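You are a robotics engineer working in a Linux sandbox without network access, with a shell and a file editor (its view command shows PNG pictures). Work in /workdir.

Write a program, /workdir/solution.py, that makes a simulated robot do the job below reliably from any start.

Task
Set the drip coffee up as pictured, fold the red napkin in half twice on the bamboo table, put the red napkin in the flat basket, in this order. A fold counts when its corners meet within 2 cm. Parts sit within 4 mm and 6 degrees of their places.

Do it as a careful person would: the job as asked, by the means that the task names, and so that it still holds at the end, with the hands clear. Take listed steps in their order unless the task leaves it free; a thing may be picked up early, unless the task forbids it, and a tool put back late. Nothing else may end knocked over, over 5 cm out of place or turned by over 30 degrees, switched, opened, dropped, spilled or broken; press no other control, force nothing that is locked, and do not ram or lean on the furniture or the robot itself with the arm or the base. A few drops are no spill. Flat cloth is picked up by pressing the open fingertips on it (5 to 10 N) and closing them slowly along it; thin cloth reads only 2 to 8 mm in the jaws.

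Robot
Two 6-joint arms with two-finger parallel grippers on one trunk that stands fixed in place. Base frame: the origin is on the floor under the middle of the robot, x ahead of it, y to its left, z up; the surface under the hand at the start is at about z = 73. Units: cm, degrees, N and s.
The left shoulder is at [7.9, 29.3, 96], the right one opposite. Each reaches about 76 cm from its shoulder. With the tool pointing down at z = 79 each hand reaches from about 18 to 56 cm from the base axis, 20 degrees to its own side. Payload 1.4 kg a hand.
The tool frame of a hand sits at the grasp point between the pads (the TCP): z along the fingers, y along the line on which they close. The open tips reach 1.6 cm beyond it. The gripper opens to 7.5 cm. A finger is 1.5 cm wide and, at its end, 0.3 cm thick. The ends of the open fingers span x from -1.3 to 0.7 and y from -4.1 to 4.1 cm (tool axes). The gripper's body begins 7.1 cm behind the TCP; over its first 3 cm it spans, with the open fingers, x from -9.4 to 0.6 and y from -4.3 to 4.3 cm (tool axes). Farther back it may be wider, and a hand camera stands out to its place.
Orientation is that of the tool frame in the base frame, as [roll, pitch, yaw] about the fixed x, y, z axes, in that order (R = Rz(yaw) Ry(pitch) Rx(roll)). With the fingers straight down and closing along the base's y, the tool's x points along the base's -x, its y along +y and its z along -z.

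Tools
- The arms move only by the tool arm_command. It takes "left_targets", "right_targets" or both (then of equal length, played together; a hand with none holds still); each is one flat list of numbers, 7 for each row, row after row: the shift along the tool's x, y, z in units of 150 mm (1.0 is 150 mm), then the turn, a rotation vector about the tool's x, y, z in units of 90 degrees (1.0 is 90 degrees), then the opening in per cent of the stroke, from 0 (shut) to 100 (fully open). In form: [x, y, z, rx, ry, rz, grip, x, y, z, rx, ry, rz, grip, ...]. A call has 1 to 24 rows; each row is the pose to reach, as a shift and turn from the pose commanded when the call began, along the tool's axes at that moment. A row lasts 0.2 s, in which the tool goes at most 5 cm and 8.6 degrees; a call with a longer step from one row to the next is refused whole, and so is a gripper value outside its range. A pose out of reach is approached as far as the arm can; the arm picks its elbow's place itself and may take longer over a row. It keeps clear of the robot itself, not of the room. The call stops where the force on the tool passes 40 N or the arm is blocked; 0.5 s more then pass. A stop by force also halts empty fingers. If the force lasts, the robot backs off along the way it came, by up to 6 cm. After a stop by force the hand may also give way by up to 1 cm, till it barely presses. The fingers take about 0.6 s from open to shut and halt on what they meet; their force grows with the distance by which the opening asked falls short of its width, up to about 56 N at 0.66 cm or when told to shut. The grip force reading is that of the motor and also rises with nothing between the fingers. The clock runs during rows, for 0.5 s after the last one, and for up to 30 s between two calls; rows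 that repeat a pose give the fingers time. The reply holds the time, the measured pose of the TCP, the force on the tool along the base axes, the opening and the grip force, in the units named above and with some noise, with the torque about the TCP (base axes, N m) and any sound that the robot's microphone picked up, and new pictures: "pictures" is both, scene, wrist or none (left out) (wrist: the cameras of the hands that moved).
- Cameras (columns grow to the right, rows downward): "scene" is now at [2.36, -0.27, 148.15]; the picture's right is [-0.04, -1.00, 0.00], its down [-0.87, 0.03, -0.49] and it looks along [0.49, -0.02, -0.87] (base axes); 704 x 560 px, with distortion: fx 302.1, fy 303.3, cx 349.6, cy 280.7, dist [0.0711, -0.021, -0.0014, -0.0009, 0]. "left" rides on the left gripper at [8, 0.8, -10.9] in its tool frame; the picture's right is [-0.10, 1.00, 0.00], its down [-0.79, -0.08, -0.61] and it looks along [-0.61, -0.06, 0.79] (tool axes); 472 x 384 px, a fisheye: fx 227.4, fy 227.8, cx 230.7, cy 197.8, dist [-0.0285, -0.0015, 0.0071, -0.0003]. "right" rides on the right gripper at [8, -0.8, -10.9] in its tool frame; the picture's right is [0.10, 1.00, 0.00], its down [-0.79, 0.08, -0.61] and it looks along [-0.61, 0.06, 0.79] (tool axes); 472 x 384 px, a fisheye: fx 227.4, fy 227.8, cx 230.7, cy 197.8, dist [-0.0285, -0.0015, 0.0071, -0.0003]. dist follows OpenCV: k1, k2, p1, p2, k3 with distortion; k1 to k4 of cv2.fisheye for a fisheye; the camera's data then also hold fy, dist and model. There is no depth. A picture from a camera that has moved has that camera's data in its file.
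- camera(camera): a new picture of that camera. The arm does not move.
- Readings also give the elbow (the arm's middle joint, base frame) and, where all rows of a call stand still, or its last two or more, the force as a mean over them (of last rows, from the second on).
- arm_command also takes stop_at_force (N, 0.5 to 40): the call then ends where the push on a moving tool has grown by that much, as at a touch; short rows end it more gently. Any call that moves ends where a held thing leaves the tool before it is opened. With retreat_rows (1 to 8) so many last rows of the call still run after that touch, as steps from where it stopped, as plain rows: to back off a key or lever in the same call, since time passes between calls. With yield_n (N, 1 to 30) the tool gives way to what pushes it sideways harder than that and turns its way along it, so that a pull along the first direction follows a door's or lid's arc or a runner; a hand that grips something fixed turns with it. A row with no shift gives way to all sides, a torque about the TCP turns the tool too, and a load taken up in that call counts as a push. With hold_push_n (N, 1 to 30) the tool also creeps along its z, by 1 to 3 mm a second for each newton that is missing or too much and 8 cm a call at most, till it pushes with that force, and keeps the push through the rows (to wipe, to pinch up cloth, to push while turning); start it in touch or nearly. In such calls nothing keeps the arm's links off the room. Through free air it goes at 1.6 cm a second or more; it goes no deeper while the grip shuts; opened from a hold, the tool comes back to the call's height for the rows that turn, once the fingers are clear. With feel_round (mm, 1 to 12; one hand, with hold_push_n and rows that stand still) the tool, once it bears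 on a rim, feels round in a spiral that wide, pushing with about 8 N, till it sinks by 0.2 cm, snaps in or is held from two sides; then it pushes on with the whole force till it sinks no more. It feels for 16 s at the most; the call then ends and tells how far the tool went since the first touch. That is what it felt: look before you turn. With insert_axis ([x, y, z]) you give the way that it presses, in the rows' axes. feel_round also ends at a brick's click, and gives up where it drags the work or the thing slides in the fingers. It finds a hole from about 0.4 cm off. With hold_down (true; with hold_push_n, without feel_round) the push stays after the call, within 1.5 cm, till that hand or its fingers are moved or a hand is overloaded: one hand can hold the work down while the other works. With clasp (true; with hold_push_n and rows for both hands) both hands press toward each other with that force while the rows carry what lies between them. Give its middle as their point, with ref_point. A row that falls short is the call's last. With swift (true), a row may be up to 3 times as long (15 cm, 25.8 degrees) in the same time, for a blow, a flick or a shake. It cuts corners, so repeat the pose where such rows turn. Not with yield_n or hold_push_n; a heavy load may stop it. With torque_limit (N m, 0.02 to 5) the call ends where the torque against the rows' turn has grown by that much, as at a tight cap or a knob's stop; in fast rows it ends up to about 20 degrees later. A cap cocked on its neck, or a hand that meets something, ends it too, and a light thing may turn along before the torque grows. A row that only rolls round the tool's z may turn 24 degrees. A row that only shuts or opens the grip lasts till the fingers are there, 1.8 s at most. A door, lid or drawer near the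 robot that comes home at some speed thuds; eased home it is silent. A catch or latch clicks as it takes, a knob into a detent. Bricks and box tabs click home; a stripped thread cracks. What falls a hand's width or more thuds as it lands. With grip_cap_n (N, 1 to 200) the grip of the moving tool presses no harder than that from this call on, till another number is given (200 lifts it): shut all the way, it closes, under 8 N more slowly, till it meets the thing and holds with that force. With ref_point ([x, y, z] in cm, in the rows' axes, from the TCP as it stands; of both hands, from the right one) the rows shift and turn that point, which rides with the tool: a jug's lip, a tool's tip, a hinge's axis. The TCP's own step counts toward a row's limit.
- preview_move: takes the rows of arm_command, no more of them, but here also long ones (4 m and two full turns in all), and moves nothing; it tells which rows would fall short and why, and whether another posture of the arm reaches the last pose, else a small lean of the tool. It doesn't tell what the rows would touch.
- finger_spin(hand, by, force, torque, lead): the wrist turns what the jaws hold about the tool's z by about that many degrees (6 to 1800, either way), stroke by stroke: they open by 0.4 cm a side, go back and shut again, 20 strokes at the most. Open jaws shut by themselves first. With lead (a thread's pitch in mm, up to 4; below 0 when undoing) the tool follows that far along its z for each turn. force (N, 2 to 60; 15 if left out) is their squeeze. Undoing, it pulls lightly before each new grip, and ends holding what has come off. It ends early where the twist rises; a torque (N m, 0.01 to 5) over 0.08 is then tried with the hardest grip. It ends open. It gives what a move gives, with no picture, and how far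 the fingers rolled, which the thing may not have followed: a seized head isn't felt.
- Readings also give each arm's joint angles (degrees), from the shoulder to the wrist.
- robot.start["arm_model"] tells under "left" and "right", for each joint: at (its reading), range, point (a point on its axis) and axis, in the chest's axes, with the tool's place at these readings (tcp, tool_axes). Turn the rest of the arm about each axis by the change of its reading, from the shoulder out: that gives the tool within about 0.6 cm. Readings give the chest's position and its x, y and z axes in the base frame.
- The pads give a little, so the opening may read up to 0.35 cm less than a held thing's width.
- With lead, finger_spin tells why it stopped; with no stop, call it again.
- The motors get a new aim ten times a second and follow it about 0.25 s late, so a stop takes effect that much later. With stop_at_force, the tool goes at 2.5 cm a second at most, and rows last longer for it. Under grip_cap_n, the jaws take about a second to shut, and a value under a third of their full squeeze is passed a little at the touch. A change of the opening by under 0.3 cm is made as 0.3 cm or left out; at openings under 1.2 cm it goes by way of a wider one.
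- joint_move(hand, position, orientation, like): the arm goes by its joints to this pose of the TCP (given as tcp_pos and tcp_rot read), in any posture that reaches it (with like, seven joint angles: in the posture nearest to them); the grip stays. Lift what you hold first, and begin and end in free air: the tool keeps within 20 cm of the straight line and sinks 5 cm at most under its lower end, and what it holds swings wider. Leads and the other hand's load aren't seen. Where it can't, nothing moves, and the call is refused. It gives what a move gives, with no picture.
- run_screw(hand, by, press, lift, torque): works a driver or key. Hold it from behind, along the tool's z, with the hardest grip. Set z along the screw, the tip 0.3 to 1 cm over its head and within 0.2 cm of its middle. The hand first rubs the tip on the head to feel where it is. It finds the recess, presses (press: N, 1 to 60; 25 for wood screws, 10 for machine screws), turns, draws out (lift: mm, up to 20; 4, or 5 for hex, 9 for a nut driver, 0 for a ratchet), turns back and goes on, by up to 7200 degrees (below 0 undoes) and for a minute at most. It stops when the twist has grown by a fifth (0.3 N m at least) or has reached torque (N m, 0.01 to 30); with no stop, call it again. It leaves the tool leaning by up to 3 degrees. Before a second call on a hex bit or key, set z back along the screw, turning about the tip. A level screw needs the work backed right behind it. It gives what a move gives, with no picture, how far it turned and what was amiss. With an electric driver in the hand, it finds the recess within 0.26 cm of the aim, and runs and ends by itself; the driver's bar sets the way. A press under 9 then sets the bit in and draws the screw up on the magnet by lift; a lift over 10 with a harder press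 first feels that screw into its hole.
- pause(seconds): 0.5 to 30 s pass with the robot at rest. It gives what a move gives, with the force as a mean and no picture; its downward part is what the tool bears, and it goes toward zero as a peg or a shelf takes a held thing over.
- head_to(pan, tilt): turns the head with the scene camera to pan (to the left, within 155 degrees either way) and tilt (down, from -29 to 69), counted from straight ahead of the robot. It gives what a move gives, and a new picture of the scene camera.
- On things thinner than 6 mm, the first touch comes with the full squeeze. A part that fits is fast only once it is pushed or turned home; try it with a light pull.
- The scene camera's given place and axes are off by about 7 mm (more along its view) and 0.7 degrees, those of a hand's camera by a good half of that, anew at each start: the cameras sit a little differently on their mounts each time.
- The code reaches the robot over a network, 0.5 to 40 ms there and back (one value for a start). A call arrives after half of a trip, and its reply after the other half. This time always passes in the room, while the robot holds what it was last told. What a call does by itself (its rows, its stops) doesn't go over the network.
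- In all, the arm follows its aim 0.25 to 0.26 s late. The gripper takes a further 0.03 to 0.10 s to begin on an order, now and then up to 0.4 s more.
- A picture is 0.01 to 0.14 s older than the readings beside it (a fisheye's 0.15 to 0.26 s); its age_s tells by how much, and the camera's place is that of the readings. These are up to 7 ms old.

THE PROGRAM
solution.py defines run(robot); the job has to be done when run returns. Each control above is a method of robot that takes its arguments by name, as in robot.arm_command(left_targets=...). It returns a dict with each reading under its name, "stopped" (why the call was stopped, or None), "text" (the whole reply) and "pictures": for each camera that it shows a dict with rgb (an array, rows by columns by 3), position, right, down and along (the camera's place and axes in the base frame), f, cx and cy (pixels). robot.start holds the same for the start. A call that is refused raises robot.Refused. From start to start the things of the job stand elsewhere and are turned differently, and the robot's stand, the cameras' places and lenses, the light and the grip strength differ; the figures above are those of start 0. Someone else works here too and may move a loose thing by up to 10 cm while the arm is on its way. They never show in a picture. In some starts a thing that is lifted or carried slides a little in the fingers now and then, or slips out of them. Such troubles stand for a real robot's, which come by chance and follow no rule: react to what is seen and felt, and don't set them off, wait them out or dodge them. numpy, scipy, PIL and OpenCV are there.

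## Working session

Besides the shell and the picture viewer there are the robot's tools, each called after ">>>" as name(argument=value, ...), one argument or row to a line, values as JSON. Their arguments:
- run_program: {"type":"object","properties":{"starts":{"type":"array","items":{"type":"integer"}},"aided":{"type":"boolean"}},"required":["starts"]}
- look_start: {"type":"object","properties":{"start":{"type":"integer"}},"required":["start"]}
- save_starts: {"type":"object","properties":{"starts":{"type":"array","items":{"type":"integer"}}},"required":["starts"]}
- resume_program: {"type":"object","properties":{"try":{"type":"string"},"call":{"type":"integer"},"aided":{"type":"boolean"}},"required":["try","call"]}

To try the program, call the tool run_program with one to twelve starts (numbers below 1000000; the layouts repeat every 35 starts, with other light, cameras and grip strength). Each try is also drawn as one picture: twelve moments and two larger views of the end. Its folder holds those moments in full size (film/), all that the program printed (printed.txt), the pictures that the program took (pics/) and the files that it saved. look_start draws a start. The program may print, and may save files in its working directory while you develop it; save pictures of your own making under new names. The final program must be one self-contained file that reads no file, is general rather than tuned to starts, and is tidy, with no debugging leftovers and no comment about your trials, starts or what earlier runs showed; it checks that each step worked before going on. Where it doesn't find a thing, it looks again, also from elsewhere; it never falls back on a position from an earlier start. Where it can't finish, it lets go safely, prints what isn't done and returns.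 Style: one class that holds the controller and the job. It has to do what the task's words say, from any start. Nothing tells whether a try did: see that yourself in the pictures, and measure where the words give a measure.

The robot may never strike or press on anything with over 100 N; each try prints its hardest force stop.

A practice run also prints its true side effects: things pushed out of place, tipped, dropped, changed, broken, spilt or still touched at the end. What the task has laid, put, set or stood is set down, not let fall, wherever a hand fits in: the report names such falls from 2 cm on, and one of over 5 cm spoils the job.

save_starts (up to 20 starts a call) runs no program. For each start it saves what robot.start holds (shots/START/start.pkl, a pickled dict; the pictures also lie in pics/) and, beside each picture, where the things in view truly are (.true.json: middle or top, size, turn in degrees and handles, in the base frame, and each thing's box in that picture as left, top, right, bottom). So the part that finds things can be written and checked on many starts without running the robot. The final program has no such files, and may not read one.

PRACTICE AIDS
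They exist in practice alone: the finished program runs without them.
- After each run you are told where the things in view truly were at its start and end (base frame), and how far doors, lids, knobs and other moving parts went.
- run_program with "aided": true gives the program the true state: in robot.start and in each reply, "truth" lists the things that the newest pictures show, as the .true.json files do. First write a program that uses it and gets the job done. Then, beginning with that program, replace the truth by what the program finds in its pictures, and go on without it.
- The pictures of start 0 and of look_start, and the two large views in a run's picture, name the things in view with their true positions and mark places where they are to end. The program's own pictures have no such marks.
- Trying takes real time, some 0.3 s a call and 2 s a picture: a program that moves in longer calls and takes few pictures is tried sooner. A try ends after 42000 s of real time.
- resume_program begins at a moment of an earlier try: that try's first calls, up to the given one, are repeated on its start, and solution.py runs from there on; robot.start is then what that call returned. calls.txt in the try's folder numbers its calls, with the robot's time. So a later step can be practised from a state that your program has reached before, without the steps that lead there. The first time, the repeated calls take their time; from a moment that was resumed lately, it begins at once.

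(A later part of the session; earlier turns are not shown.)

```bash
cd /workdir && cat src/10_geom.py src/50_class.py
```

```text
"""Sets up the drip coffee, folds the red napkin twice and lays it in the flat basket.

The arms' readings are off by degrees, so one Kalman filter holds the errors of the arms and the
cameras together with the poses of the things. Each picture updates it by fitting the things' edges.
Units are cm and degrees; a pose is a 4 x 4 matrix.
"""
import contextlib
import itertools

import cv2
import numpy as np
from numpy.linalg import norm
from scipy.optimize import least_squares

TABLE = 73.0
SIDE = {'left': -1, 'right': 1}
JOINT_LOW = np.array([-148, -88, 14, -88, 2, -118])
JOINT_HIGH = np.array([173, 118, 175, 88, 178, 118])
STROKE = 7.5
TIP = 1.6


# ---------------------------------------------------------------- poses and the arm's kinematics

def turn(axis, angle):
    c, s = np.cos(np.radians(angle)), np.sin(np.radians(angle))
    i, j = (axis + 1) % 3, (axis + 2) % 3
    pose = np.eye(4)
    pose[i, i], pose[i, j], pose[j, i], pose[j, j] = c, -s, s, c
    return pose


def shift(x=0.0, y=0.0, z=0.0):
    pose = np.eye(4)
    pose[:3, 3] = x, y, z
    return pose


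def invert(pose):
    back = np.eye(4)
    back[:3, :3] = pose[:3, :3].T
    back[:3, 3] = -pose[:3, 3] @ pose[:3, :3]
    return back


def carry(pose, points):
    return np.asarray(points) @ pose[:3, :3].T + pose[:3, 3]


def twist(vector):
    """The pose for a shift and a rotation vector."""
    pose = shift(*vector[:3])
    pose[:3, :3] = cv2.Rodrigues(np.radians(np.asarray(vector[3:], float)))[0]
    return pose


def untwist(pose):
    axis = np.array([pose[2, 1] - pose[1, 2], pose[0, 2] - pose[2, 0], pose[1, 0] - pose[0, 1]]) / 2
    sine = max(norm(axis), 1e-12)
    angle = np.degrees(np.arctan2(sine, (np.trace(pose) - 2) / 2))
    return np.concatenate([pose[:3, 3], axis * angle / sine])


def blend(start, end, share):
    return start @ twist(untwist(invert(start) @ end) * share)


def heading(vector):
    return np.degrees(np.arctan2(vector[1], vector[0]))


def tool_pose(point, yaw, lean=0.0):
    """Fingers down, then leaning so that they point toward the heading yaw."""
    return shift(*point) @ turn(2, yaw) @ turn(1, 180 - lean)


FLANGE_TO_TOOL = shift(16.63, 0, -4.4) @ turn(1, 90)


def links(hand, q):
    """The poses of the arm's six joints and of the tool."""
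    s = SIDE[hand]
    steps = [shift(6, -30 * s, 96) @ turn(2, s * q[0]), shift(2) @ turn(1, q[1]),
             shift(z=26.4) @ turn(1, q[2] - 90), shift(24.5, 0, 6) @ turn(1, q[3]),
             shift(7.4) @ turn(2, s * (90 - q[4])), turn(0, s * q[5]), FLANGE_TO_TOOL]
    return list(itertools.accumulate(steps, np.matmul))


def joints(hand, pose):
    """The joint angles for a tool pose; out of reach, the elbow is straight."""
    s = SIDE[hand]
    wrist = shift(-6, 30 * s, -96) @ pose @ invert(FLANGE_TO_TOOL)
    swing = heading(wrist[:2, 3])
    wrist = turn(2, -swing) @ wrist
    yaw, pitch = np.degrees(np.arcsin(np.clip(wrist[1, 0], -1, 1))), heading([wrist[0, 0], -wrist[2, 0]])
    roll = heading((turn(2, -yaw) @ turn(1, -pitch) @ wrist)[1:3, 1])
    out, _, up = wrist[:3, 3] - [2, 0, 0] - 7.4 * turn(1, pitch)[:3, 0]
    upper, fore = 26.4, np.hypot(24.5, 6)
    bend = np.arccos(np.clip((out ** 2 + up ** 2 - upper ** 2 - fore ** 2) / (2 * upper * fore), -1, 1))
    shoulder = heading([up, out]) - heading([upper + fore * np.cos(bend), fore * np.sin(bend)])
    elbow = np.degrees(bend) + heading([24.5, 6])
    return np.array([s * swing, shoulder, elbow, pitch - shoulder - elbow + 90, 90 - s * yaw, s * roll])


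# The robot keeps balls of these radii round its wrist, gripper, fingers and camera clear of itself.
GUARD = np.array([6.5, 8.5, 8.8, 7, 4.4])
# An arm's shape as balls: the link that each rides on, its place there and its radius.
ARM_BALLS = np.array([[1, 0, 0, 22, 6.5], [2, 2, 0, 5, 7.5], [2, 11, 0, 6, 5.5], [2, 19, 0, 6, 5.3], [3, 1, 0, 0.5, 5.2],
                      [4, 0, 0, 6, 4.3], [4, 0, 0, 0, 4], [6, -4.4, 0, -15, 3.8], [6, -2, 0, -1.5, 2.2],
                      *([6, x, y, -7.5, 2.8] for x in (-2, -7) for y in (-3.5, 0, 3.5)),
                      [6, 9, 0, -12.4, 2.4], [6, 4, 0, -13, 1.5]])


def room_between(poses):
    """How far the two arms keep apart."""
    on, places, radii = ARM_BALLS[:, 0].astype(int), ARM_BALLS[:, 1:4], ARM_BALLS[:, 4]
    chains = (np.array(links(hand, joints(hand, poses[hand])))[on, :3] for hand in SIDE)
    left, right = (np.einsum('nij,nj->ni', chain[..., :3], places) + chain[..., 3] for chain in chains)
    return (norm(left[:, None] - right, axis=2) - radii[:, None] - radii).min()


def body_room(hand, q):
    """How far the wrist and the hand keep from the robot's own cross beam and shoulder post."""
    chain = links(hand, q)
    points = np.vstack([chain[3][:3, 3], chain[4][:3, 3], carry(chain[6], [[-4.4, 0, -9], [-2, 0, -3], [7, 0, -11]])])
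    beam = norm(np.maximum(abs(points - [0, 0, 83.2]) - [15, 42.5, 0.45], 0), axis=1)
    post = np.hypot(norm(points[:, :2] - [6, -30 * SIDE[hand]], axis=1) - 4, np.maximum(abs(points[:, 2] - 92) - 7, 0))
    return (np.minimum(beam, post) - GUARD).min()


def leeway(hand, pose):
    """Degrees to the nearest joint limit; the last of the elbow's stretch and the robot's body count as limits."""
    q = joints(hand, pose)
    return min((q - JOINT_LOW).min(), (JOINT_HIGH - q).min(), (q[2] - 26) / 2, 2 * body_room(hand, q) - 2)


def joint_loads(hand, q):
    """The torques (N m) of the arm's own weight."""
    chain = links(hand, q)
    spots = [link[:3, 3] for link in chain]
    masses = [(1, 1.5, (spots[1] + spots[2]) / 2), (2, 1.0, (spots[2] + spots[3]) / 2),
              (3, 0.5, (spots[3] + spots[4]) / 2), (5, 0.9, carry(chain[6], [-3, 0, -9]))]
    s = SIDE[hand]
    loads = []
    for i, (axis, sign) in enumerate([(2, s), (1, 1), (1, 1), (1, 1), (2, -s), (0, s)]):
        lever = sum(kg * (middle - spots[i]) for link, kg, middle in masses if link >= i)
        loads.append(sign * chain[i][:3, axis] @ np.cross(lever, [0, 0, -0.0981]))
    return np.array(loads)


def derive(function, x, used, step=0.01):
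    """A function's value and its Jacobian, which is worked out in the used columns only."""
    value = function(x)
    slope = np.zeros((len(value), len(x)))
    for i in used:
        moved = x.copy()
        moved[i] += step
        slope[:, i] = (function(moved) - value) / step
    return value, slope


# ---------------------------------------------------------------- the controller and the job

# The filter's blocks of six numbers, each with its mean and standard deviation at the start. A joint's
# error is an offset, a sag under its load, a lag behind its last motion, and a play that any move renews.
ARM_ERRORS = {'offset': ([0] * 6, [1.5, 1.5, 1.5, 2, 2, 3]),
              'sag': ([0, 0.03, 0.1, 0.8, 0.8, 0], [0, 0.12, 0.25, 0.7, 0.7, 0.2]),
              'lag': ([0.12, 0.03, 0.03, 0, 0.05, 0.05], [0.06, 0.05, 0.06, 0.06, 0.07, 0.05]),
              'play': ([0] * 6, [0.07, 0.08, 0.1, 0.2, 0.25, 0.15]),
              'mount': ([0] * 6, [0.25, 0.25, 0.45, 0.4, 0.4, 0.4])}
BLOCKS = {'scene': ([0] * 6, [0.7, 0.7, 1.0, 0.7, 0.7, 0.7]), 'glance': ([0] * 6, [0.08] * 6),
          **{(hand, kind): prior for hand in SIDE for kind, prior in ARM_ERRORS.items()},
          **{name: ([0] * 6, [0] * 6) for name in (*RINGS, 'napkin')}}
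SLOT = {key: slice(6 * i, 6 * i + 6) for i, key in enumerate(BLOCKS)}
# The share of a thing's edges that a picture has to show for it to count as seen.
SEEN = {'server': 0.6, 'phin': 0.5, 'lid': 0.55, 'tea': 0.5, 'press': 0.5, 'pot': 0.45, 'tumbler': 0.4,
        'basket': 0.45, 'napkin': 0.55}
# The score that a search's find has to reach.
FOUND = {'server': 0.5, 'phin': 0.35, 'lid': 0.45, 'tea': 0.18, 'press': 0.38, 'pot': 0.25, 'tumbler': 0.24, 'basket': 0.38}


class Job:
    """A step that can't be done raises RuntimeError; the job then lets go, looks again and tries anew."""

    def __init__(self, robot):
        self.robot, self.reading = robot, robot.start
        self.x = np.concatenate([mean for mean, _ in BLOCKS.values()]).astype(float)
        self.spread = np.diag(np.concatenate([sigma for _, sigma in BLOCKS.values()]) ** 2)
        self.anchor, self.holder, self.fixtures, self.missed = {}, {}, {'table': shift(z=TABLE)}, set()
        self.aim = {hand: self.read(hand) for hand in SIDE}
        self.gap = {hand: self.reading[hand + '_finger_gap'] for hand in SIDE}
        self.q = {hand: joints(hand, self.read(hand)) for hand in SIDE}
        self.loads = {hand: joint_loads(hand, self.q[hand]) for hand in SIDE}
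        self.sense = {hand: np.zeros(6) for hand in SIDE}
        self.mount = {hand: invert(self.read(hand)) @ camera_pose(robot.start['pictures'][hand]) for hand in SIDE}
        self.pictures, self.seen, self.placed, self.adrift = {}, set(), [], set()

    # ------------------------------------------------------------ the belief

    def read(self, hand):
        roll, pitch, yaw = self.reading[hand + '_tcp_rot']
        return shift(*self.reading[hand + '_tcp_pos']) @ turn(2, yaw) @ turn(1, pitch) @ turn(0, roll)

    def joint_errors(self, hand, x, loads):
        offset, sag, lag, play = (x[SLOT[hand, kind]] for kind in ('offset', 'sag', 'lag', 'play'))
        return offset + sag * loads - lag * self.sense[hand] + play

    def tool(self, hand, x=None):
        """Where the hand truly is."""
        x = self.x if x is None else x
        return links(hand, self.q[hand] + self.joint_errors(hand, x, self.loads[hand]))[-1]

    def tools(self):
        return {hand: self.tool(hand) for hand in SIDE}

    def reading_for(self, hand, pose):
        """What the hand reads when it truly is at pose."""
        q = joints(hand, pose)
        return links(hand, q - self.joint_errors(hand, self.x, joint_loads(hand, q)))[-1]

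    def eye(self, camera, x=None):
        x = self.x if x is None else x
        if camera == 'scene':
            return self.pictures['scene']['pose'] @ twist(x[SLOT['scene']] + x[SLOT['glance']])
        return self.tool(camera, x) @ self.mount[camera] @ twist(x[SLOT[camera, 'mount']])

    def pose(self, name, x=None):
        x = self.x if x is None else x
        local = self.anchor[name] @ twist(x[SLOT[name]])
        return self.tool(self.holder[name], x) @ local if self.holder.get(name) else local

    def poses(self):
        return {**self.fixtures, **{name: self.pose(name) for name in self.anchor}}

    def columns(self, *owners):
        """The filter's entries that belong to these things, hands or cameras."""
        owners += ('glance',) * ('scene' in owners) + tuple(self.holder.get(owner) for owner in owners)
        return [i for key, slot in SLOT.items() if (key if isinstance(key, str) else key[0]) in owners
                for i in range(slot.start, slot.stop)]

    def learn(self, miss, *owners):
        """Updates the filter with the knowledge that miss(x) is a standard normal error."""
        prior = self.x
        for _ in range(3):
            value, slope = derive(miss, self.x, self.columns(*owners))
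            gain = np.linalg.solve(slope @ self.spread @ slope.T + np.eye(len(value)), slope @ self.spread).T
            before, self.x = self.x, prior - gain @ (value - slope @ (self.x - prior))
            if abs(self.x - before).max() < 0.3:
                break
        rest = np.eye(len(prior)) - gain @ slope
        self.spread = rest @ self.spread @ rest.T + gain @ gain.T

    def forget(self, key, kept, sigma):
        """Keeps only a share of what is known of a block, and adds new doubt."""
        slot, kept = SLOT[key], np.broadcast_to(kept, 6)
        self.x[slot] *= kept
        self.spread[slot] *= kept[:, None]
        self.spread[:, slot] *= kept
        self.spread[slot, slot] += np.diag(np.square(sigma))

    def put(self, name, pose, sigma):
        self.anchor[name], self.holder[name] = pose, None
        self.forget(name, 0, sigma)

    def loosen(self, name, slide, angle):
        """Allows for a thing's having moved: over its support, or between the pads."""
        if self.holder[name]:
            lever = invert(self.anchor[name]) @ shift(*PAD)
            slope = derive(lambda v: untwist(lever @ twist(v) @ invert(lever)), np.zeros(6), range(6))[1]
            slope *= [slide, 0.005, slide, angle / 10, angle, angle / 10]
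            self.spread[SLOT[name], SLOT[name]] += slope @ slope.T
        elif self.pose(name)[2, 3] > TABLE + 0.6:
            self.forget(name, 1, [slide / 2, slide / 2, slide / 2, angle, angle, 0])
        else:
            self.forget(name, 1, [slide, slide, 0, 0, 0, angle])

    def hand_over(self, name, holder):
        """Lets a thing ride with a hand from now on, or with none."""
        def local(x):
            return (invert(self.tool(holder, x)) if holder else np.eye(4)) @ self.pose(name, x)

        anchor, change = local(self.x), np.eye(len(self.x))
        change[SLOT[name]] = derive(lambda x: untwist(invert(anchor) @ local(x)), self.x, self.columns(name, holder))[1]
        self.spread = change @ self.spread @ change.T
        self.x[SLOT[name]] = 0
        self.anchor[name], self.holder[name] = anchor, holder

    def note(self, reply):
        self.reading = reply
        for hand in SIDE:
            q = joints(hand, self.read(hand))
            moved, self.q[hand] = q - self.q[hand], q
            if abs(moved).max() > 0.12:
                self.loads[hand] = joint_loads(hand, q)
                self.sense[hand] = np.clip(self.sense[hand] + moved / 0.2, -1, 1)
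                kept = np.exp(-abs(moved) / 1.0 - 0.1)
                self.forget((hand, 'play'), kept, np.sqrt(1 - kept ** 2) * ARM_ERRORS['play'][1])
                self.forget((hand, 'offset'), 1, np.full(6, 0.015 * np.sqrt(abs(moved).max())))
                for name in (name for name, holder in self.holder.items() if holder == hand):
                    self.loosen(name, 0.02 + 0.003 * abs(moved).max(), 0.2 + 0.03 * abs(moved).max())

    # ------------------------------------------------------------ looking

    def develop(self, camera, picture):
        picture = self.pictures[camera] = dict(picture, planes=colour_planes(picture['rgb']))
        if camera == 'scene':
            picture.update(pose=camera_pose(picture), clear=np.ones(picture['planes'].shape[:2], np.float32))
            self.forget('glance', 0, BLOCKS['glance'][1])
        else:
            tool = invert(self.eye(camera)) @ self.tool(camera)
            picture['clear'] = hand_mask(picture, tool, self.reading[camera + '_finger_gap'])
        picture['tint'] = table_tint(picture)
        return picture

    def register(self, picture, relative, edges_at, enough, *owners):
        """Fits edges whose pose in the camera's frame is relative(x), and learns from them if enough are found."""
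        guess = relative(self.x)
        slope = derive(lambda x: untwist(invert(guess) @ relative(x)), self.x, self.columns(*owners))[1]
        pose, share, evidence = fit_edges(picture, guess, slope @ self.spread @ slope.T, edges_at)
        if share >= enough:
            self.learn(lambda x: evidence[0] @ untwist(invert(pose) @ relative(x)) - evidence[1], *owners)
        return share >= enough

    def see_fingers(self, hand, picture):
        """Learns from the fingers' outline how the camera sits on the hand."""
        picture = dict(picture, planes=colour_planes(picture['rgb']), clear=np.ones(picture['rgb'].shape[:2], 'f4'))
        edges = finger_edges(self.reading[hand + '_finger_gap'])
        return self.register(picture, lambda x: invert(self.mount[hand] @ twist(x[SLOT[hand, 'mount']])),
                             lambda _: edges, 0.6, hand)

    def see(self, camera, name):
        """Looks for a thing in a camera's last picture: True if seen, False if it isn't there, None if unsure."""
        picture, eye, poses = self.pictures[camera], self.eye(camera), self.poses()

        def edges_at(pose):
            edges = unhidden_edges(name, {**poses, name: eye @ pose}, eye[:3, 3])
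            if len(edges) == 0:
                return edges
            return edges[sample(picture['clear'], project(picture, carry(pose, edges[:, :3]))) > 0.9]

        def relative(x):
            return invert(self.eye(camera, x)) @ self.pose(name, x)

        guess = relative(self.x)
        shown, whole = len(edges_at(guess)), len(thing_edges(name, invert(guess)[:3, 3]))
        if shown < max(10, 0.3 * whole):
            return None
        if self.register(picture, relative, edges_at, SEEN[name], camera, name):
            return True
        if name in self.placed or self.sunk(name) or shown < 0.6 * whole and not self.holder[name]:
            return None
        spread = self.spread.copy()
        self.loosen(name, 0.8, 6)
        if self.register(picture, relative, edges_at, SEEN[name] + 0.1, camera, name):
            return True
        self.spread = spread
        return False

    def observe(self, camera, picture):
        """Updates the belief from a picture, and returns the things that it showed."""
        self.develop(camera, picture)
        results = {name: self.see(camera, name) for name in SEEN if name in self.anchor}
        self.seen = {name for name, result in results.items() if result}
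        self.missed = self.missed - self.seen | {name for name, result in results.items() if result is False}
        return self.seen

    def survey(self):
        """Parks the hands and finds with the scene camera what is not where it was thought to be."""
        for pan, tilt, aside in ((-6, 58, 0), (-14, 62, 5), (4, 54, 8)):
            for hand in sorted(SIDE, key=lambda hand: self.read(hand)[0, 3]):
                self.park(hand, aside)
            self.note(self.robot.head_to(pan=pan, tilt=tilt))
            seen = self.observe('scene', self.reading['pictures']['scene'])
            lost = [name for name in FOUND if name not in seen and name not in self.placed and not self.holder.get(name)]
            for name in list(lost):
                others = {other: self.pose(other) for other in self.anchor if other not in lost}
                for score, pose in find_on_table(self.pictures['scene'], self.eye('scene'), name):
                    middle = np.append(carry(pose, [0, 0, 0.6]), 1.0)
                    if score > FOUND[name] and all(distance(middle, *other) > 0 for other in others.items()):
                        self.put(name, pose, [1, 1, 0.02, 0.1, 0.1, 3])
                        self.see('scene', name)
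                        self.missed.discard(name)
                        lost.remove(name)
                        break
            if not lost:
                return
        raise RuntimeError('not found: ' + ', '.join(lost))

    # ------------------------------------------------------------ moving

    def play(self, rows, look=False, **options):
        """Sends rows of (commanded pose, opening in cm) for one or both hands; tells whether all of them ran."""
        count = len(next(iter(rows.values())))
        for first in range(0, count, 24):
            targets = {}
            for hand, line in rows.items():
                back = invert(self.aim[hand])
                targets[hand + '_targets'] = [
                    float(value) for pose, gap in line[first:first + 24]
                    for value in (*untwist(back @ pose) / np.repeat([15, 90], 3), np.clip(100 * gap / STROKE, 0, 100))]
            last = first + 24 >= count
            self.note(self.robot.arm_command(pictures='wrist' if look and last else 'none', **targets, **options))
            cut = self.reading['stopped'] or 'out of reach' in self.reading['text']
            for hand, line in rows.items():
                self.aim[hand], self.gap[hand] = line[first:first + 24][-1]
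                if cut or 'hold_push_n' in options:
                    self.aim[hand] = self.read(hand)
                    self.adrift.add(hand)
            for name, holder in self.holder.items():
                if holder and self.gap[holder] == 0 and not self.holds(holder, name):
                    self.hand_over(name, None)
                    self.put(name, shift(*self.pose(name)[:2, 3], TABLE), [2, 2, 0.02, 0.1, 0.1, 3])
                    self.missed.add(name)
                    raise RuntimeError(f'the {name} slipped out of the fingers')
            if cut:
                return False
        for hand in rows if look else []:
            self.observe(hand, self.reading['pictures'][hand])
        return True

    def settle(self, hand):
        """Makes the commanded pose known again after a call that left it unknown. For free air only."""
        if hand in self.adrift:
            self.aim[hand] = self.read(hand)
            with contextlib.suppress(self.robot.Refused):
                self.note(self.robot.joint_move(hand=hand, position=self.reading[hand + '_tcp_pos'],
                                                orientation=self.reading[hand + '_tcp_rot'],
                                                like=self.reading[hand + '_joint angles']))
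                self.adrift.discard(hand)

    def glide(self, ways, gap=None, speed=3.0, look=False, rest=0, **options):
        """Moves hands together through commanded poses, easing into and out of each."""
        rows = {hand: [] for hand in ways}
        for leg in range(len(next(iter(ways.values())))):
            ends = {hand: ([self.aim[hand]] + way)[leg:leg + 2] for hand, way in ways.items()}
            if all(abs(a - b).max() < 1e-3 for a, b in ends.values()):
                continue
            cruise = max(steps_between(a, b, speed, 2.7 * speed) for a, b in ends.values())
            pace = np.minimum(1, (np.minimum(np.arange(cruise + 2), np.arange(cruise + 2)[::-1]) + 1) / 3)
            pace = pace if cruise > 1 else np.ones(1)
            for hand, (a, b) in ends.items():
                rows[hand] += [blend(a, b, share) for share in np.cumsum(pace) / pace.sum()]
        for hand, line in rows.items():
            line += [ways[hand][-1]] * max(rest, 2 * look, len(line) == 0)
        return self.play({hand: [(pose, self.gap[hand] if gap is None else gap) for pose in line]
                          for hand, line in rows.items()}, look, **options)

    def go(self, hand, *poses, **options):
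        """Moves a hand through true poses."""
        return self.glide({hand: [self.reading_for(hand, pose) for pose in poses]}, **options)

    def nudge(self, hand, pose, wiggle=0.0, **options):
        """Corrects a hand by what it lacks of a true pose nearby, so that friction is made up for.

        The command never lies more than a light push under the hand. A wiggle circles round it on the way.
        """
        wanted = self.reading_for(hand, pose)
        lead = untwist(invert(wanted) @ self.aim[hand] @ invert(self.tool(hand)) @ pose)
        lead *= np.repeat([min(1, 1.0 / (norm(lead[:3]) + 1e-9)), min(1, 1.0 / (norm(lead[3:]) + 1e-9))], 3)
        aim = wanted @ twist(lead)
        aim[2, 3] = max(aim[2, 3], self.read(hand)[2, 3] - 1.1)
        if wiggle:
            phases = np.linspace(0, np.pi, 22)
            way = [shift(*wiggle * np.sin(a) ** 0.5 * turn(2, np.degrees(6 * a))[:2, 0]) @ aim for a in phases[:-1]]
            return self.play({hand: [(pose, self.gap[hand]) for pose in way + [aim] * 3]}, **options)
        return self.glide({hand: [aim]}, **{'speed': 0.7, **options})

    def load(self, hand):
        for name, holder in self.holder.items():
            if holder == hand:
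                return name, invert(self.tool(hand)) @ self.pose(name)
        return None

    def travel(self, hand, goal, spared=(), **options):
        """Takes a hand to a true pose, over whatever stands between."""
        gap = max(self.reading[hand + '_finger_gap'], options.get('gap') or 0)
        way, _ = plan_route(hand, self.tools(), goal, gap, self.poses(), spared, self.load(hand))
        if hand in self.adrift or options.get('gap', STROKE) < gap - 0.1:
            self.go(hand, way.pop(0))
            self.settle(hand)
        if not self.go(hand, *way, **options):
            raise RuntimeError('the arm did not get to where it was sent')

    def park(self, hand, aside=0):
        """Takes a hand out of the scene camera's way; what it holds stays upright."""
        goal = tool_pose([22 - aside / 2, -(41 + aside) * SIDE[hand], 100], -20 * SIDE[hand])
        if self.load(hand):
            lean = np.degrees(np.arccos(-self.tool(hand)[2, 2]))
            goal = tool_pose([28, -(50 + aside) * SIDE[hand], 93], -40 * SIDE[hand], lean)
        if norm((self.tool(hand) - goal)[:3, 3]) > 3.5:
            self.travel(hand, goal)

    def fingers(self, hand, gap, rows=3, **options):
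        line = [(self.aim[hand], value) for value in np.linspace(self.reading[hand + '_finger_gap'], gap, rows + 1)[1:]]
        return self.play({hand: line + line[-1:] * 2}, **options)
```

```bash
cd /workdir && cat src/40_plan.py src/60_coffee.py src/80_run.py
```

```text
# ---------------------------------------------------------------- room to move

# The coffee in the card's order: each part's support, its height on it, and how deep it dips in.
STACKING = {'tumbler': ('server', BOARD, 0.7), 'phin': ('tumbler', 7.25, 0.55), 'press': ('phin', 1.95, 4.15),
            'lid': ('phin', 5.4, 0.7), 'pot': ('server', BOARD, 0.7), 'tea': ('server', BOARD, 0.7)}
# How each part is held: its width in the jaws and the height of the fingertips on it.
GRIPS = {'tumbler': (5.5, 5.2), 'phin': (5.4, 3.5), 'press': (1.2, 2.7), 'lid': (1.45, 1.8),
         'pot': (4.1, 2.3), 'tea': (4.6, 2.3)}
PAD = np.array([-0.35, 0, 0.9])
GRIP_FORCE = 35
# Flat things as rounded boxes: corner radius, bottom, top and half the straight lengths.
SLABS = {'server': [(2.07, 0, RING_TOP, 6.4, 4.7)], 'basket': [(1.5, 0, 2.4, 8.5, 8.5)],
         'napkin': [(0.1, 0, 0.1, 15, 15)], 'card': [(0.1, 0, 31, 5, 28)], 'table': [(0.1, -30, 0, 200, 200)]}
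CARD = shift(8.3) @ turn(1, 28) @ shift(5)  # it leans back, close behind the server
HAND_BALLS = np.array([[x, y, -8.6, 1.3] for x in (-0.6, -4.4, -8.2) for y in (-3.9, 0, 3.9)]
                      + [[-4.4, 0, z, 3.3] for z in (-12, -17, -22)]
                      + [[8.7, 0.8, -12.2, 2.3], [8.7, -0.8, -12.2, 2.3], [5, 0, -13, 1.3], [2, 0, -13, 1.3]])
FINGER_BALLS = np.array([[0.7 - r - share * (2 - 2 * r + 0.86 * (TIP - z)), r, z, r] for share in (0, 0.5, 1)
                         for z, r in ((1.4, 0.2), (0, 0.3), (-1.5, 0.45), (-3, 0.75), (-4.5, 1.1), (-6, 1.3))])


def opening(name):
    return min(GRIPS[name][0] + 2.2, STROKE)


def seat(name, poses):
    support, height, _ = STACKING[name]
    return poses[support] @ shift(*SEATS.get(name, (0, 0))[:2], height)


def supports(name):
    return {STACKING[name][0]} | supports(STACKING[name][0]) if name in STACKING else set()


def grip_pose(name, foot, yaw, lean):
    """The tool's pose for holding a part that stands upright at foot."""
    pose = tool_pose([0, 0, 0], yaw, lean)
    axis, lowest = carry(pose, PAD), carry(pose, [0.5, 0, TIP])
    return shift(*(foot - [axis[0], axis[1], lowest[2] - GRIPS[name][1]])) @ pose


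def distance(balls, name, pose):
    """The least distance of balls (x, y, z, radius in the last axis) from a thing."""
    points = carry(invert(pose), balls[..., :3])
    least = np.inf
    for radius, bottom, top, *straight in BODIES.get(name) or SLABS[name]:
        out = norm(np.maximum(abs(points[..., :2]) - (straight or 0), 0), axis=-1) - radius
        up = np.maximum(points[..., 2] - top, bottom - points[..., 2])
        gap = np.hypot(np.maximum(out, 0), np.maximum(up, 0)) + np.minimum(np.maximum(out, up), 0)
        least = min(least, (gap - balls[..., 3]).min())
    return least


def clearance(tools, gap, poses, spared=(), load=None):
    """The least distance of the hand from the things, over the given tool poses.

    load is a held part's name and pose in the tool. It and the fingers' ends may touch the spared things.
    """
    fingers = np.vstack([(FINGER_BALLS + [0, gap / 2, 0, 0]) * [1, side, 1, 1] for side in (1, -1)])
    ends, body = fingers[fingers[:, 2] > -2], np.vstack([fingers[fingers[:, 2] <= -2], HAND_BALLS])
    if load:
        rim = [[r * np.cos(a), r * np.sin(a), z] for r, bottom, top in BODIES[load[0]] for z in (bottom, top)
               for a in np.arange(10) * np.pi / 5]
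        ends = np.vstack([ends, np.column_stack([carry(load[1], rim), np.zeros(len(rim))])])
    balls = np.vstack([body, ends])
    balls = np.array([np.column_stack([carry(tool, balls[:, :3]), balls[:, 3]]) for tool in tools])
    return min(distance(balls[:, :len(body)] if name in spared else balls, name, pose)
               for name, pose in poses.items() if not (load and name == load[0]))


def outward(hand, point):
    """The level direction from a shoulder to a point."""
    way = np.array([point[0] - 6, point[1] + 30 * SIDE[hand], 0])
    return way / norm(way)


def best_yaw(hand, name, foot, lean, poses, spared, rise):
    """The merit and the yaw of the best way to come down on a part's place by rise."""
    options = [(-np.inf, 0.0)]
    for swing in range(-90, 91, 10):
        yaw = heading(outward(hand, foot)) + swing
        tools = [shift(z=z) @ grip_pose(name, foot, yaw, lean) for z in (0, rise / 2, rise)]
        slack = min(leeway(hand, tools[0]), leeway(hand, tools[2]))
        if slack > 2:
            room = clearance(tools, opening(name), poses, spared)
            merit = min(room, 1.2) * 2 + min(room, 3) * 0.3 + min(slack, 10) / 8 - abs(swing) / 150
            options.append((merit - 10 * (room < 0.4), yaw))
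    return max(options)


def plan_part(name, poses, hands=SIDE):
    """The best merit, hand, lean, and yaws for taking and for setting a part; the merit is over 0 if it can be done."""
    others = {other: pose for other, pose in poses.items() if other != name}
    plans = []
    for hand, lean in itertools.product(hands, range(10, 57, 4)):
        down, yaw_down = best_yaw(hand, name, seat(name, poses)[:3, 3], lean, others, supports(name),
                                  STACKING[name][2] + 1)
        if down > -5:
            up, yaw_up = best_yaw(hand, name, poses[name][:3, 3], lean, others, supports(name), 4)
            plans.append((min(up, down) + 0.2 * max(up, down) - lean / 50, hand, lean, yaw_up, yaw_down))
    return max(plans, default=(-np.inf, None, 0, 0, 0))


def plan_coffee(poses, names):
    """The merit of the worst step in setting up these parts."""
    poses, merits = dict(poses), []
    for name in names:
        merits.append(plan_part(name, poses)[0])
        poses[name] = seat(name, poses)
    return min(merits)


def steps_between(start, end, stride, angle):
    change = untwist(invert(start) @ end)
    return int(np.ceil(max(norm(change[:3]) / stride, norm(change[3:]) / angle, 1e-6)))


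def plan_route(hand, hands, goal, gap, poses, spared=(), load=None):
    """Waypoints that rise, cross and come down, as low as the things allow; and their clearance."""
    def raised(pose, height, back):
        low, out = pose[2, 3], outward(hand, pose[:3, 3])
        pose = shift(*-back * out) @ shift(z=max(height - low, 0)) @ pose
        for _ in range(20):
            q = joints(hand, pose)
            step = (float(body_room(hand, q) < 2.5) - (q[2] < 30)) * out - [0, 0, q[3] > 85 and pose[2, 3] > low + 1]
            if not step.any():
                break
            pose = shift(*step) @ pose
        return pose

    def apart(tools):
        return min(room_between({**hands, hand: tool}) for tool in tools)

    start = hands[hand]
    wanted = min(2.5, clearance([start, goal], gap, poses, spared, load) - 0.1)
    lowest, routes = max(start[2, 3], goal[2, 3]), []
    for height, (back, aside) in itertools.product(np.arange(lowest, max(lowest + 5, 103), 2), ((0, 0), (5, 0), (10, 0), (0, 10))):
        way = [start, raised(start, height, 0), raised(shift(y=-aside * SIDE[hand]) @ goal, height, back), goal]
        if back or aside:
            way.insert(3, raised(goal, min(height, goal[2, 3] + 4), 0))
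        tools = [blend(a, b, share) for a, b in zip(way, way[1:])
                 for share in np.linspace(0, 1, steps_between(a, b, 1.5, 6) + 1)[1:]]
        over = [tool for tool in tools if min(norm((tool - end)[:2, 3]) for end in (start, goal)) > 1.5]
        room = min(clearance(tools, gap, poses, spared, load) - wanted,
                   clearance(over, gap, poses, (), load) - min(wanted, 1.5) if over else 0)
        room += min(0, min(leeway(hand, tool) for tool in tools) - 0.5)
        room += min(0, apart(tools[::2]) - min(2.5, apart([start, goal]) - 0.2))
        routes.append((room, way[1:]))
        if room >= 0:
            break
    room, way = max(routes, key=lambda route: route[0])
    return way, room + wanted

    # ------------------------------------------------------------ the coffee

    def off_seat(self, name, aside=(0, 0, 0)):
        """A part's distance from its place, or from a spot aside of it, level and in height, and its tilt."""
        miss = invert(shift(*aside) @ seat(name, self.poses())) @ self.pose(name)
        return norm(miss[:2, 3]), miss[2, 3], np.degrees(np.arccos(min(miss[2, 2], 1)))

    def sunk(self, name):
        """Whether the press has dipped into the cup, where little of it shows."""
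        if name != 'press' or 'phin' not in self.anchor:
            return False
        level, height, _ = self.off_seat(name)
        return level < 1.5 and height < STACKING[name][2] + 0.8

    def between_pads(self, hand, name, x):
        held = invert(self.tool(hand, x)) @ self.pose(name, x)
        return np.array([carry(held, [0, 0, GRIPS[name][1] + 1])[1] / 0.06, held[1, 2] / np.radians(0.7)])

    def holds(self, hand, name):
        return abs(self.reading[hand + '_finger_gap'] - GRIPS[name][0]) < 0.7

    def withdraw(self, hand, rise, **options):
        """Draws a hand back from a thing: upward, and along the fingers where they lean."""
        start = self.tool(hand)
        back = -start[:3, 2] * [1, 1, 0]
        self.go(hand, shift(*(back * rise * 0.7)) @ shift(z=rise) @ start, speed=1.5, **options)

    def take(self, name, hand, yaw, lean):
        """Grips a part and lifts it a little."""
        def grip(rise=0.0):
            return shift(z=rise) @ grip_pose(name, self.pose(name)[:3, 3], yaw, lean)

        self.park('left' if hand == 'right' else 'right')
        above = HEIGHTS[name] - GRIPS[name][1] + 3
        planned = self.pose(name)[:3, 3]
        self.travel(hand, grip(above), gap=opening(name), look=True)
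        if name in self.missed or norm(self.pose(name)[:3, 3] - planned) > 1.5:
            raise RuntimeError(f'the {name} has been moved')
        self.go(hand, grip(above), grip(0.3), speed=1.5, look=True)
        for _ in range(5):
            if name not in self.missed and (abs(grip() - self.tool(hand))[:3, 3] < [0.2, 0.2, 0.3]).all():
                break
            self.nudge(hand, grip(), look=True)
        if name in self.missed or norm((grip() - self.tool(hand))[:3, 3]) > 0.7:
            raise RuntimeError(f'the {name} is not between the fingers')
        self.fingers(hand, GRIPS[name][0] + 0.5, 2, grip_cap_n=GRIP_FORCE)
        self.fingers(hand, 0, 1, grip_cap_n=GRIP_FORCE)
        if not self.holds(hand, name):
            raise RuntimeError(f'the fingers missed the {name}')
        self.forget(name, 1, [0.15, 0.15, 0.03, 1.5, 1.5, 0])
        self.learn(lambda x: self.between_pads(hand, name, x), hand, name)
        self.hand_over(name, hand)
        self.go(hand, shift(z=2) @ self.tool(hand), speed=1.0, look=True)

    def holding_at(self, hand, foot, yaw):
        """The hand's pose that has the held part upright at foot."""
        back = invert(self.load(hand)[1])
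        return shift(*foot) @ turn(2, yaw + 90 - heading(back[:2, 1])) @ back

    def let_go(self, name, hand, rest):
        """Opens the fingers on a part that should come to rest at the given pose, and looks at it."""
        self.fingers(hand, GRIPS[name][0] + 0.5, 3)
        self.put(name, rest, [0.12, 0.12, 0.1, 1.5, 1.5, 0])
        self.missed.discard(name)
        self.fingers(hand, min(GRIPS[name][0] + 1.3, STROKE), 2, look=True)
        self.withdraw(hand, HEIGHTS[name] - GRIPS[name][1] + 2, look=True)

    def set_down(self, name, hand, yaw):
        """Brings the held part over its place, lowers it in and lets go.

        The hand's camera tells least how far away the part is, so further tries aim a little nearer and farther.
        """
        depth, aside = STACKING[name][2], np.zeros(3)

        def over(rise):
            return self.holding_at(hand, seat(name, self.poses())[:3, 3] + aside + [0, 0, rise], yaw)

        def step(rise, wiggle=0.0):
            for support in supports(name):
                self.loosen(support, 0.02 + wiggle / 5, 0.15)
            self.nudge(hand, over(rise), wiggle, look=True)
            return self.off_seat(name, aside)[:2]

        self.travel(hand, over(depth + 2), supports(name), speed=2.0, look=True)
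        if 'server' in self.missed:
            self.survey()
            self.travel(hand, over(depth + 2), supports(name), speed=2.0, look=True)
        for attempt, farther in enumerate((0, -0.2, 0.2, 0, -0.4, 0.4)):
            aside = farther * turn(2, yaw)[:3, 0]
            level, height, _ = self.off_seat(name, aside)
            for _ in range(7):
                if level < 0.1 and depth + 0.15 < height < depth + 1.0:
                    break
                level, height = step(max(depth + 0.6, height - 0.7))
            stalls = 0
            while height > (0.5 if name == 'press' else 0.15) and stalls < (1 if height < 0.3 else 3):
                before = height
                level, height = step(max(height - 0.9, -0.2), (0.2 + 0.04 * attempt) * stalls)
                stalls += height > before - 0.12
            if height < max(0.35, depth / 4):
                break
            self.go(hand, shift(z=max(depth + 1 - height, 0.8)) @ self.tool(hand), speed=0.7, look=True)
        else:
            raise RuntimeError(f'the {name} does not go into its place')
        self.let_go(name, hand, seat(name, self.poses()))

    def put_back(self, hand):
        """Stands a held part on a free spot of the table."""
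        name = self.load(hand)[0]
        yaw, foot = heading(-self.tool(hand)[:2, 0]), self.origin
        self.go(hand, shift(z=STACKING[name][2] + 1.5) @ self.tool(hand), speed=1.0)
        self.travel(hand, self.holding_at(hand, foot + [0, 0, 1.5], yaw), speed=2.0, look=True)
        for _ in range(5):
            if self.pose(name)[2, 3] > foot[2] + 0.15:
                self.nudge(hand, self.holding_at(hand, foot, yaw), look=True)
        self.let_go(name, hand, shift(*self.pose(name)[:2, 3], foot[2]))

    def place(self, name):
        merit, hand, lean, yaw_up, yaw_down = plan_part(name, self.poses())
        if merit < 0:
            raise RuntimeError(f'there is no room to handle the {name}')
        self.origin = self.pose(name)[:3, 3]
        self.take(name, hand, yaw_up, lean)
        self.set_down(name, hand, yaw_down)
        level, height, tilt = self.off_seat(name)
        if level > 0.3 or abs(height) > 0.35 or tilt > 4 or name in self.missed:
            raise RuntimeError(f'the {name} does not sit in its place')
        self.placed.append(name)

    def recover(self):
        """Lets go safely, takes the hands away and looks at everything again."""
        for hand in SIDE:
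            if self.load(hand):
                self.put_back(hand)
            elif self.gap[hand] == 0:
                self.fingers(hand, min(self.reading[hand + '_finger_gap'] + 1.5, STROKE))
        self.survey()

    def attempt(self, step, *arguments):
        """Does a step of the job, trying again after troubles."""
        for tries in range(6):
            try:
                if tries:
                    self.recover()
                return step(*arguments)
            except (RuntimeError, self.robot.Refused) as trouble:
                print(trouble)
                last = trouble
        raise last

    def run(self):
        for hand in SIDE:
            self.see_fingers(hand, self.robot.start['pictures'][hand])
        self.attempt(self.survey)
        self.fixtures['card'] = shift(*self.pose('server')[:3, 3]) @ CARD
        for name in STACKING:
            self.attempt(self.place, name)
        for hand in SIDE:
            self.park(hand)


def run(robot):
    Job(robot).run()
```

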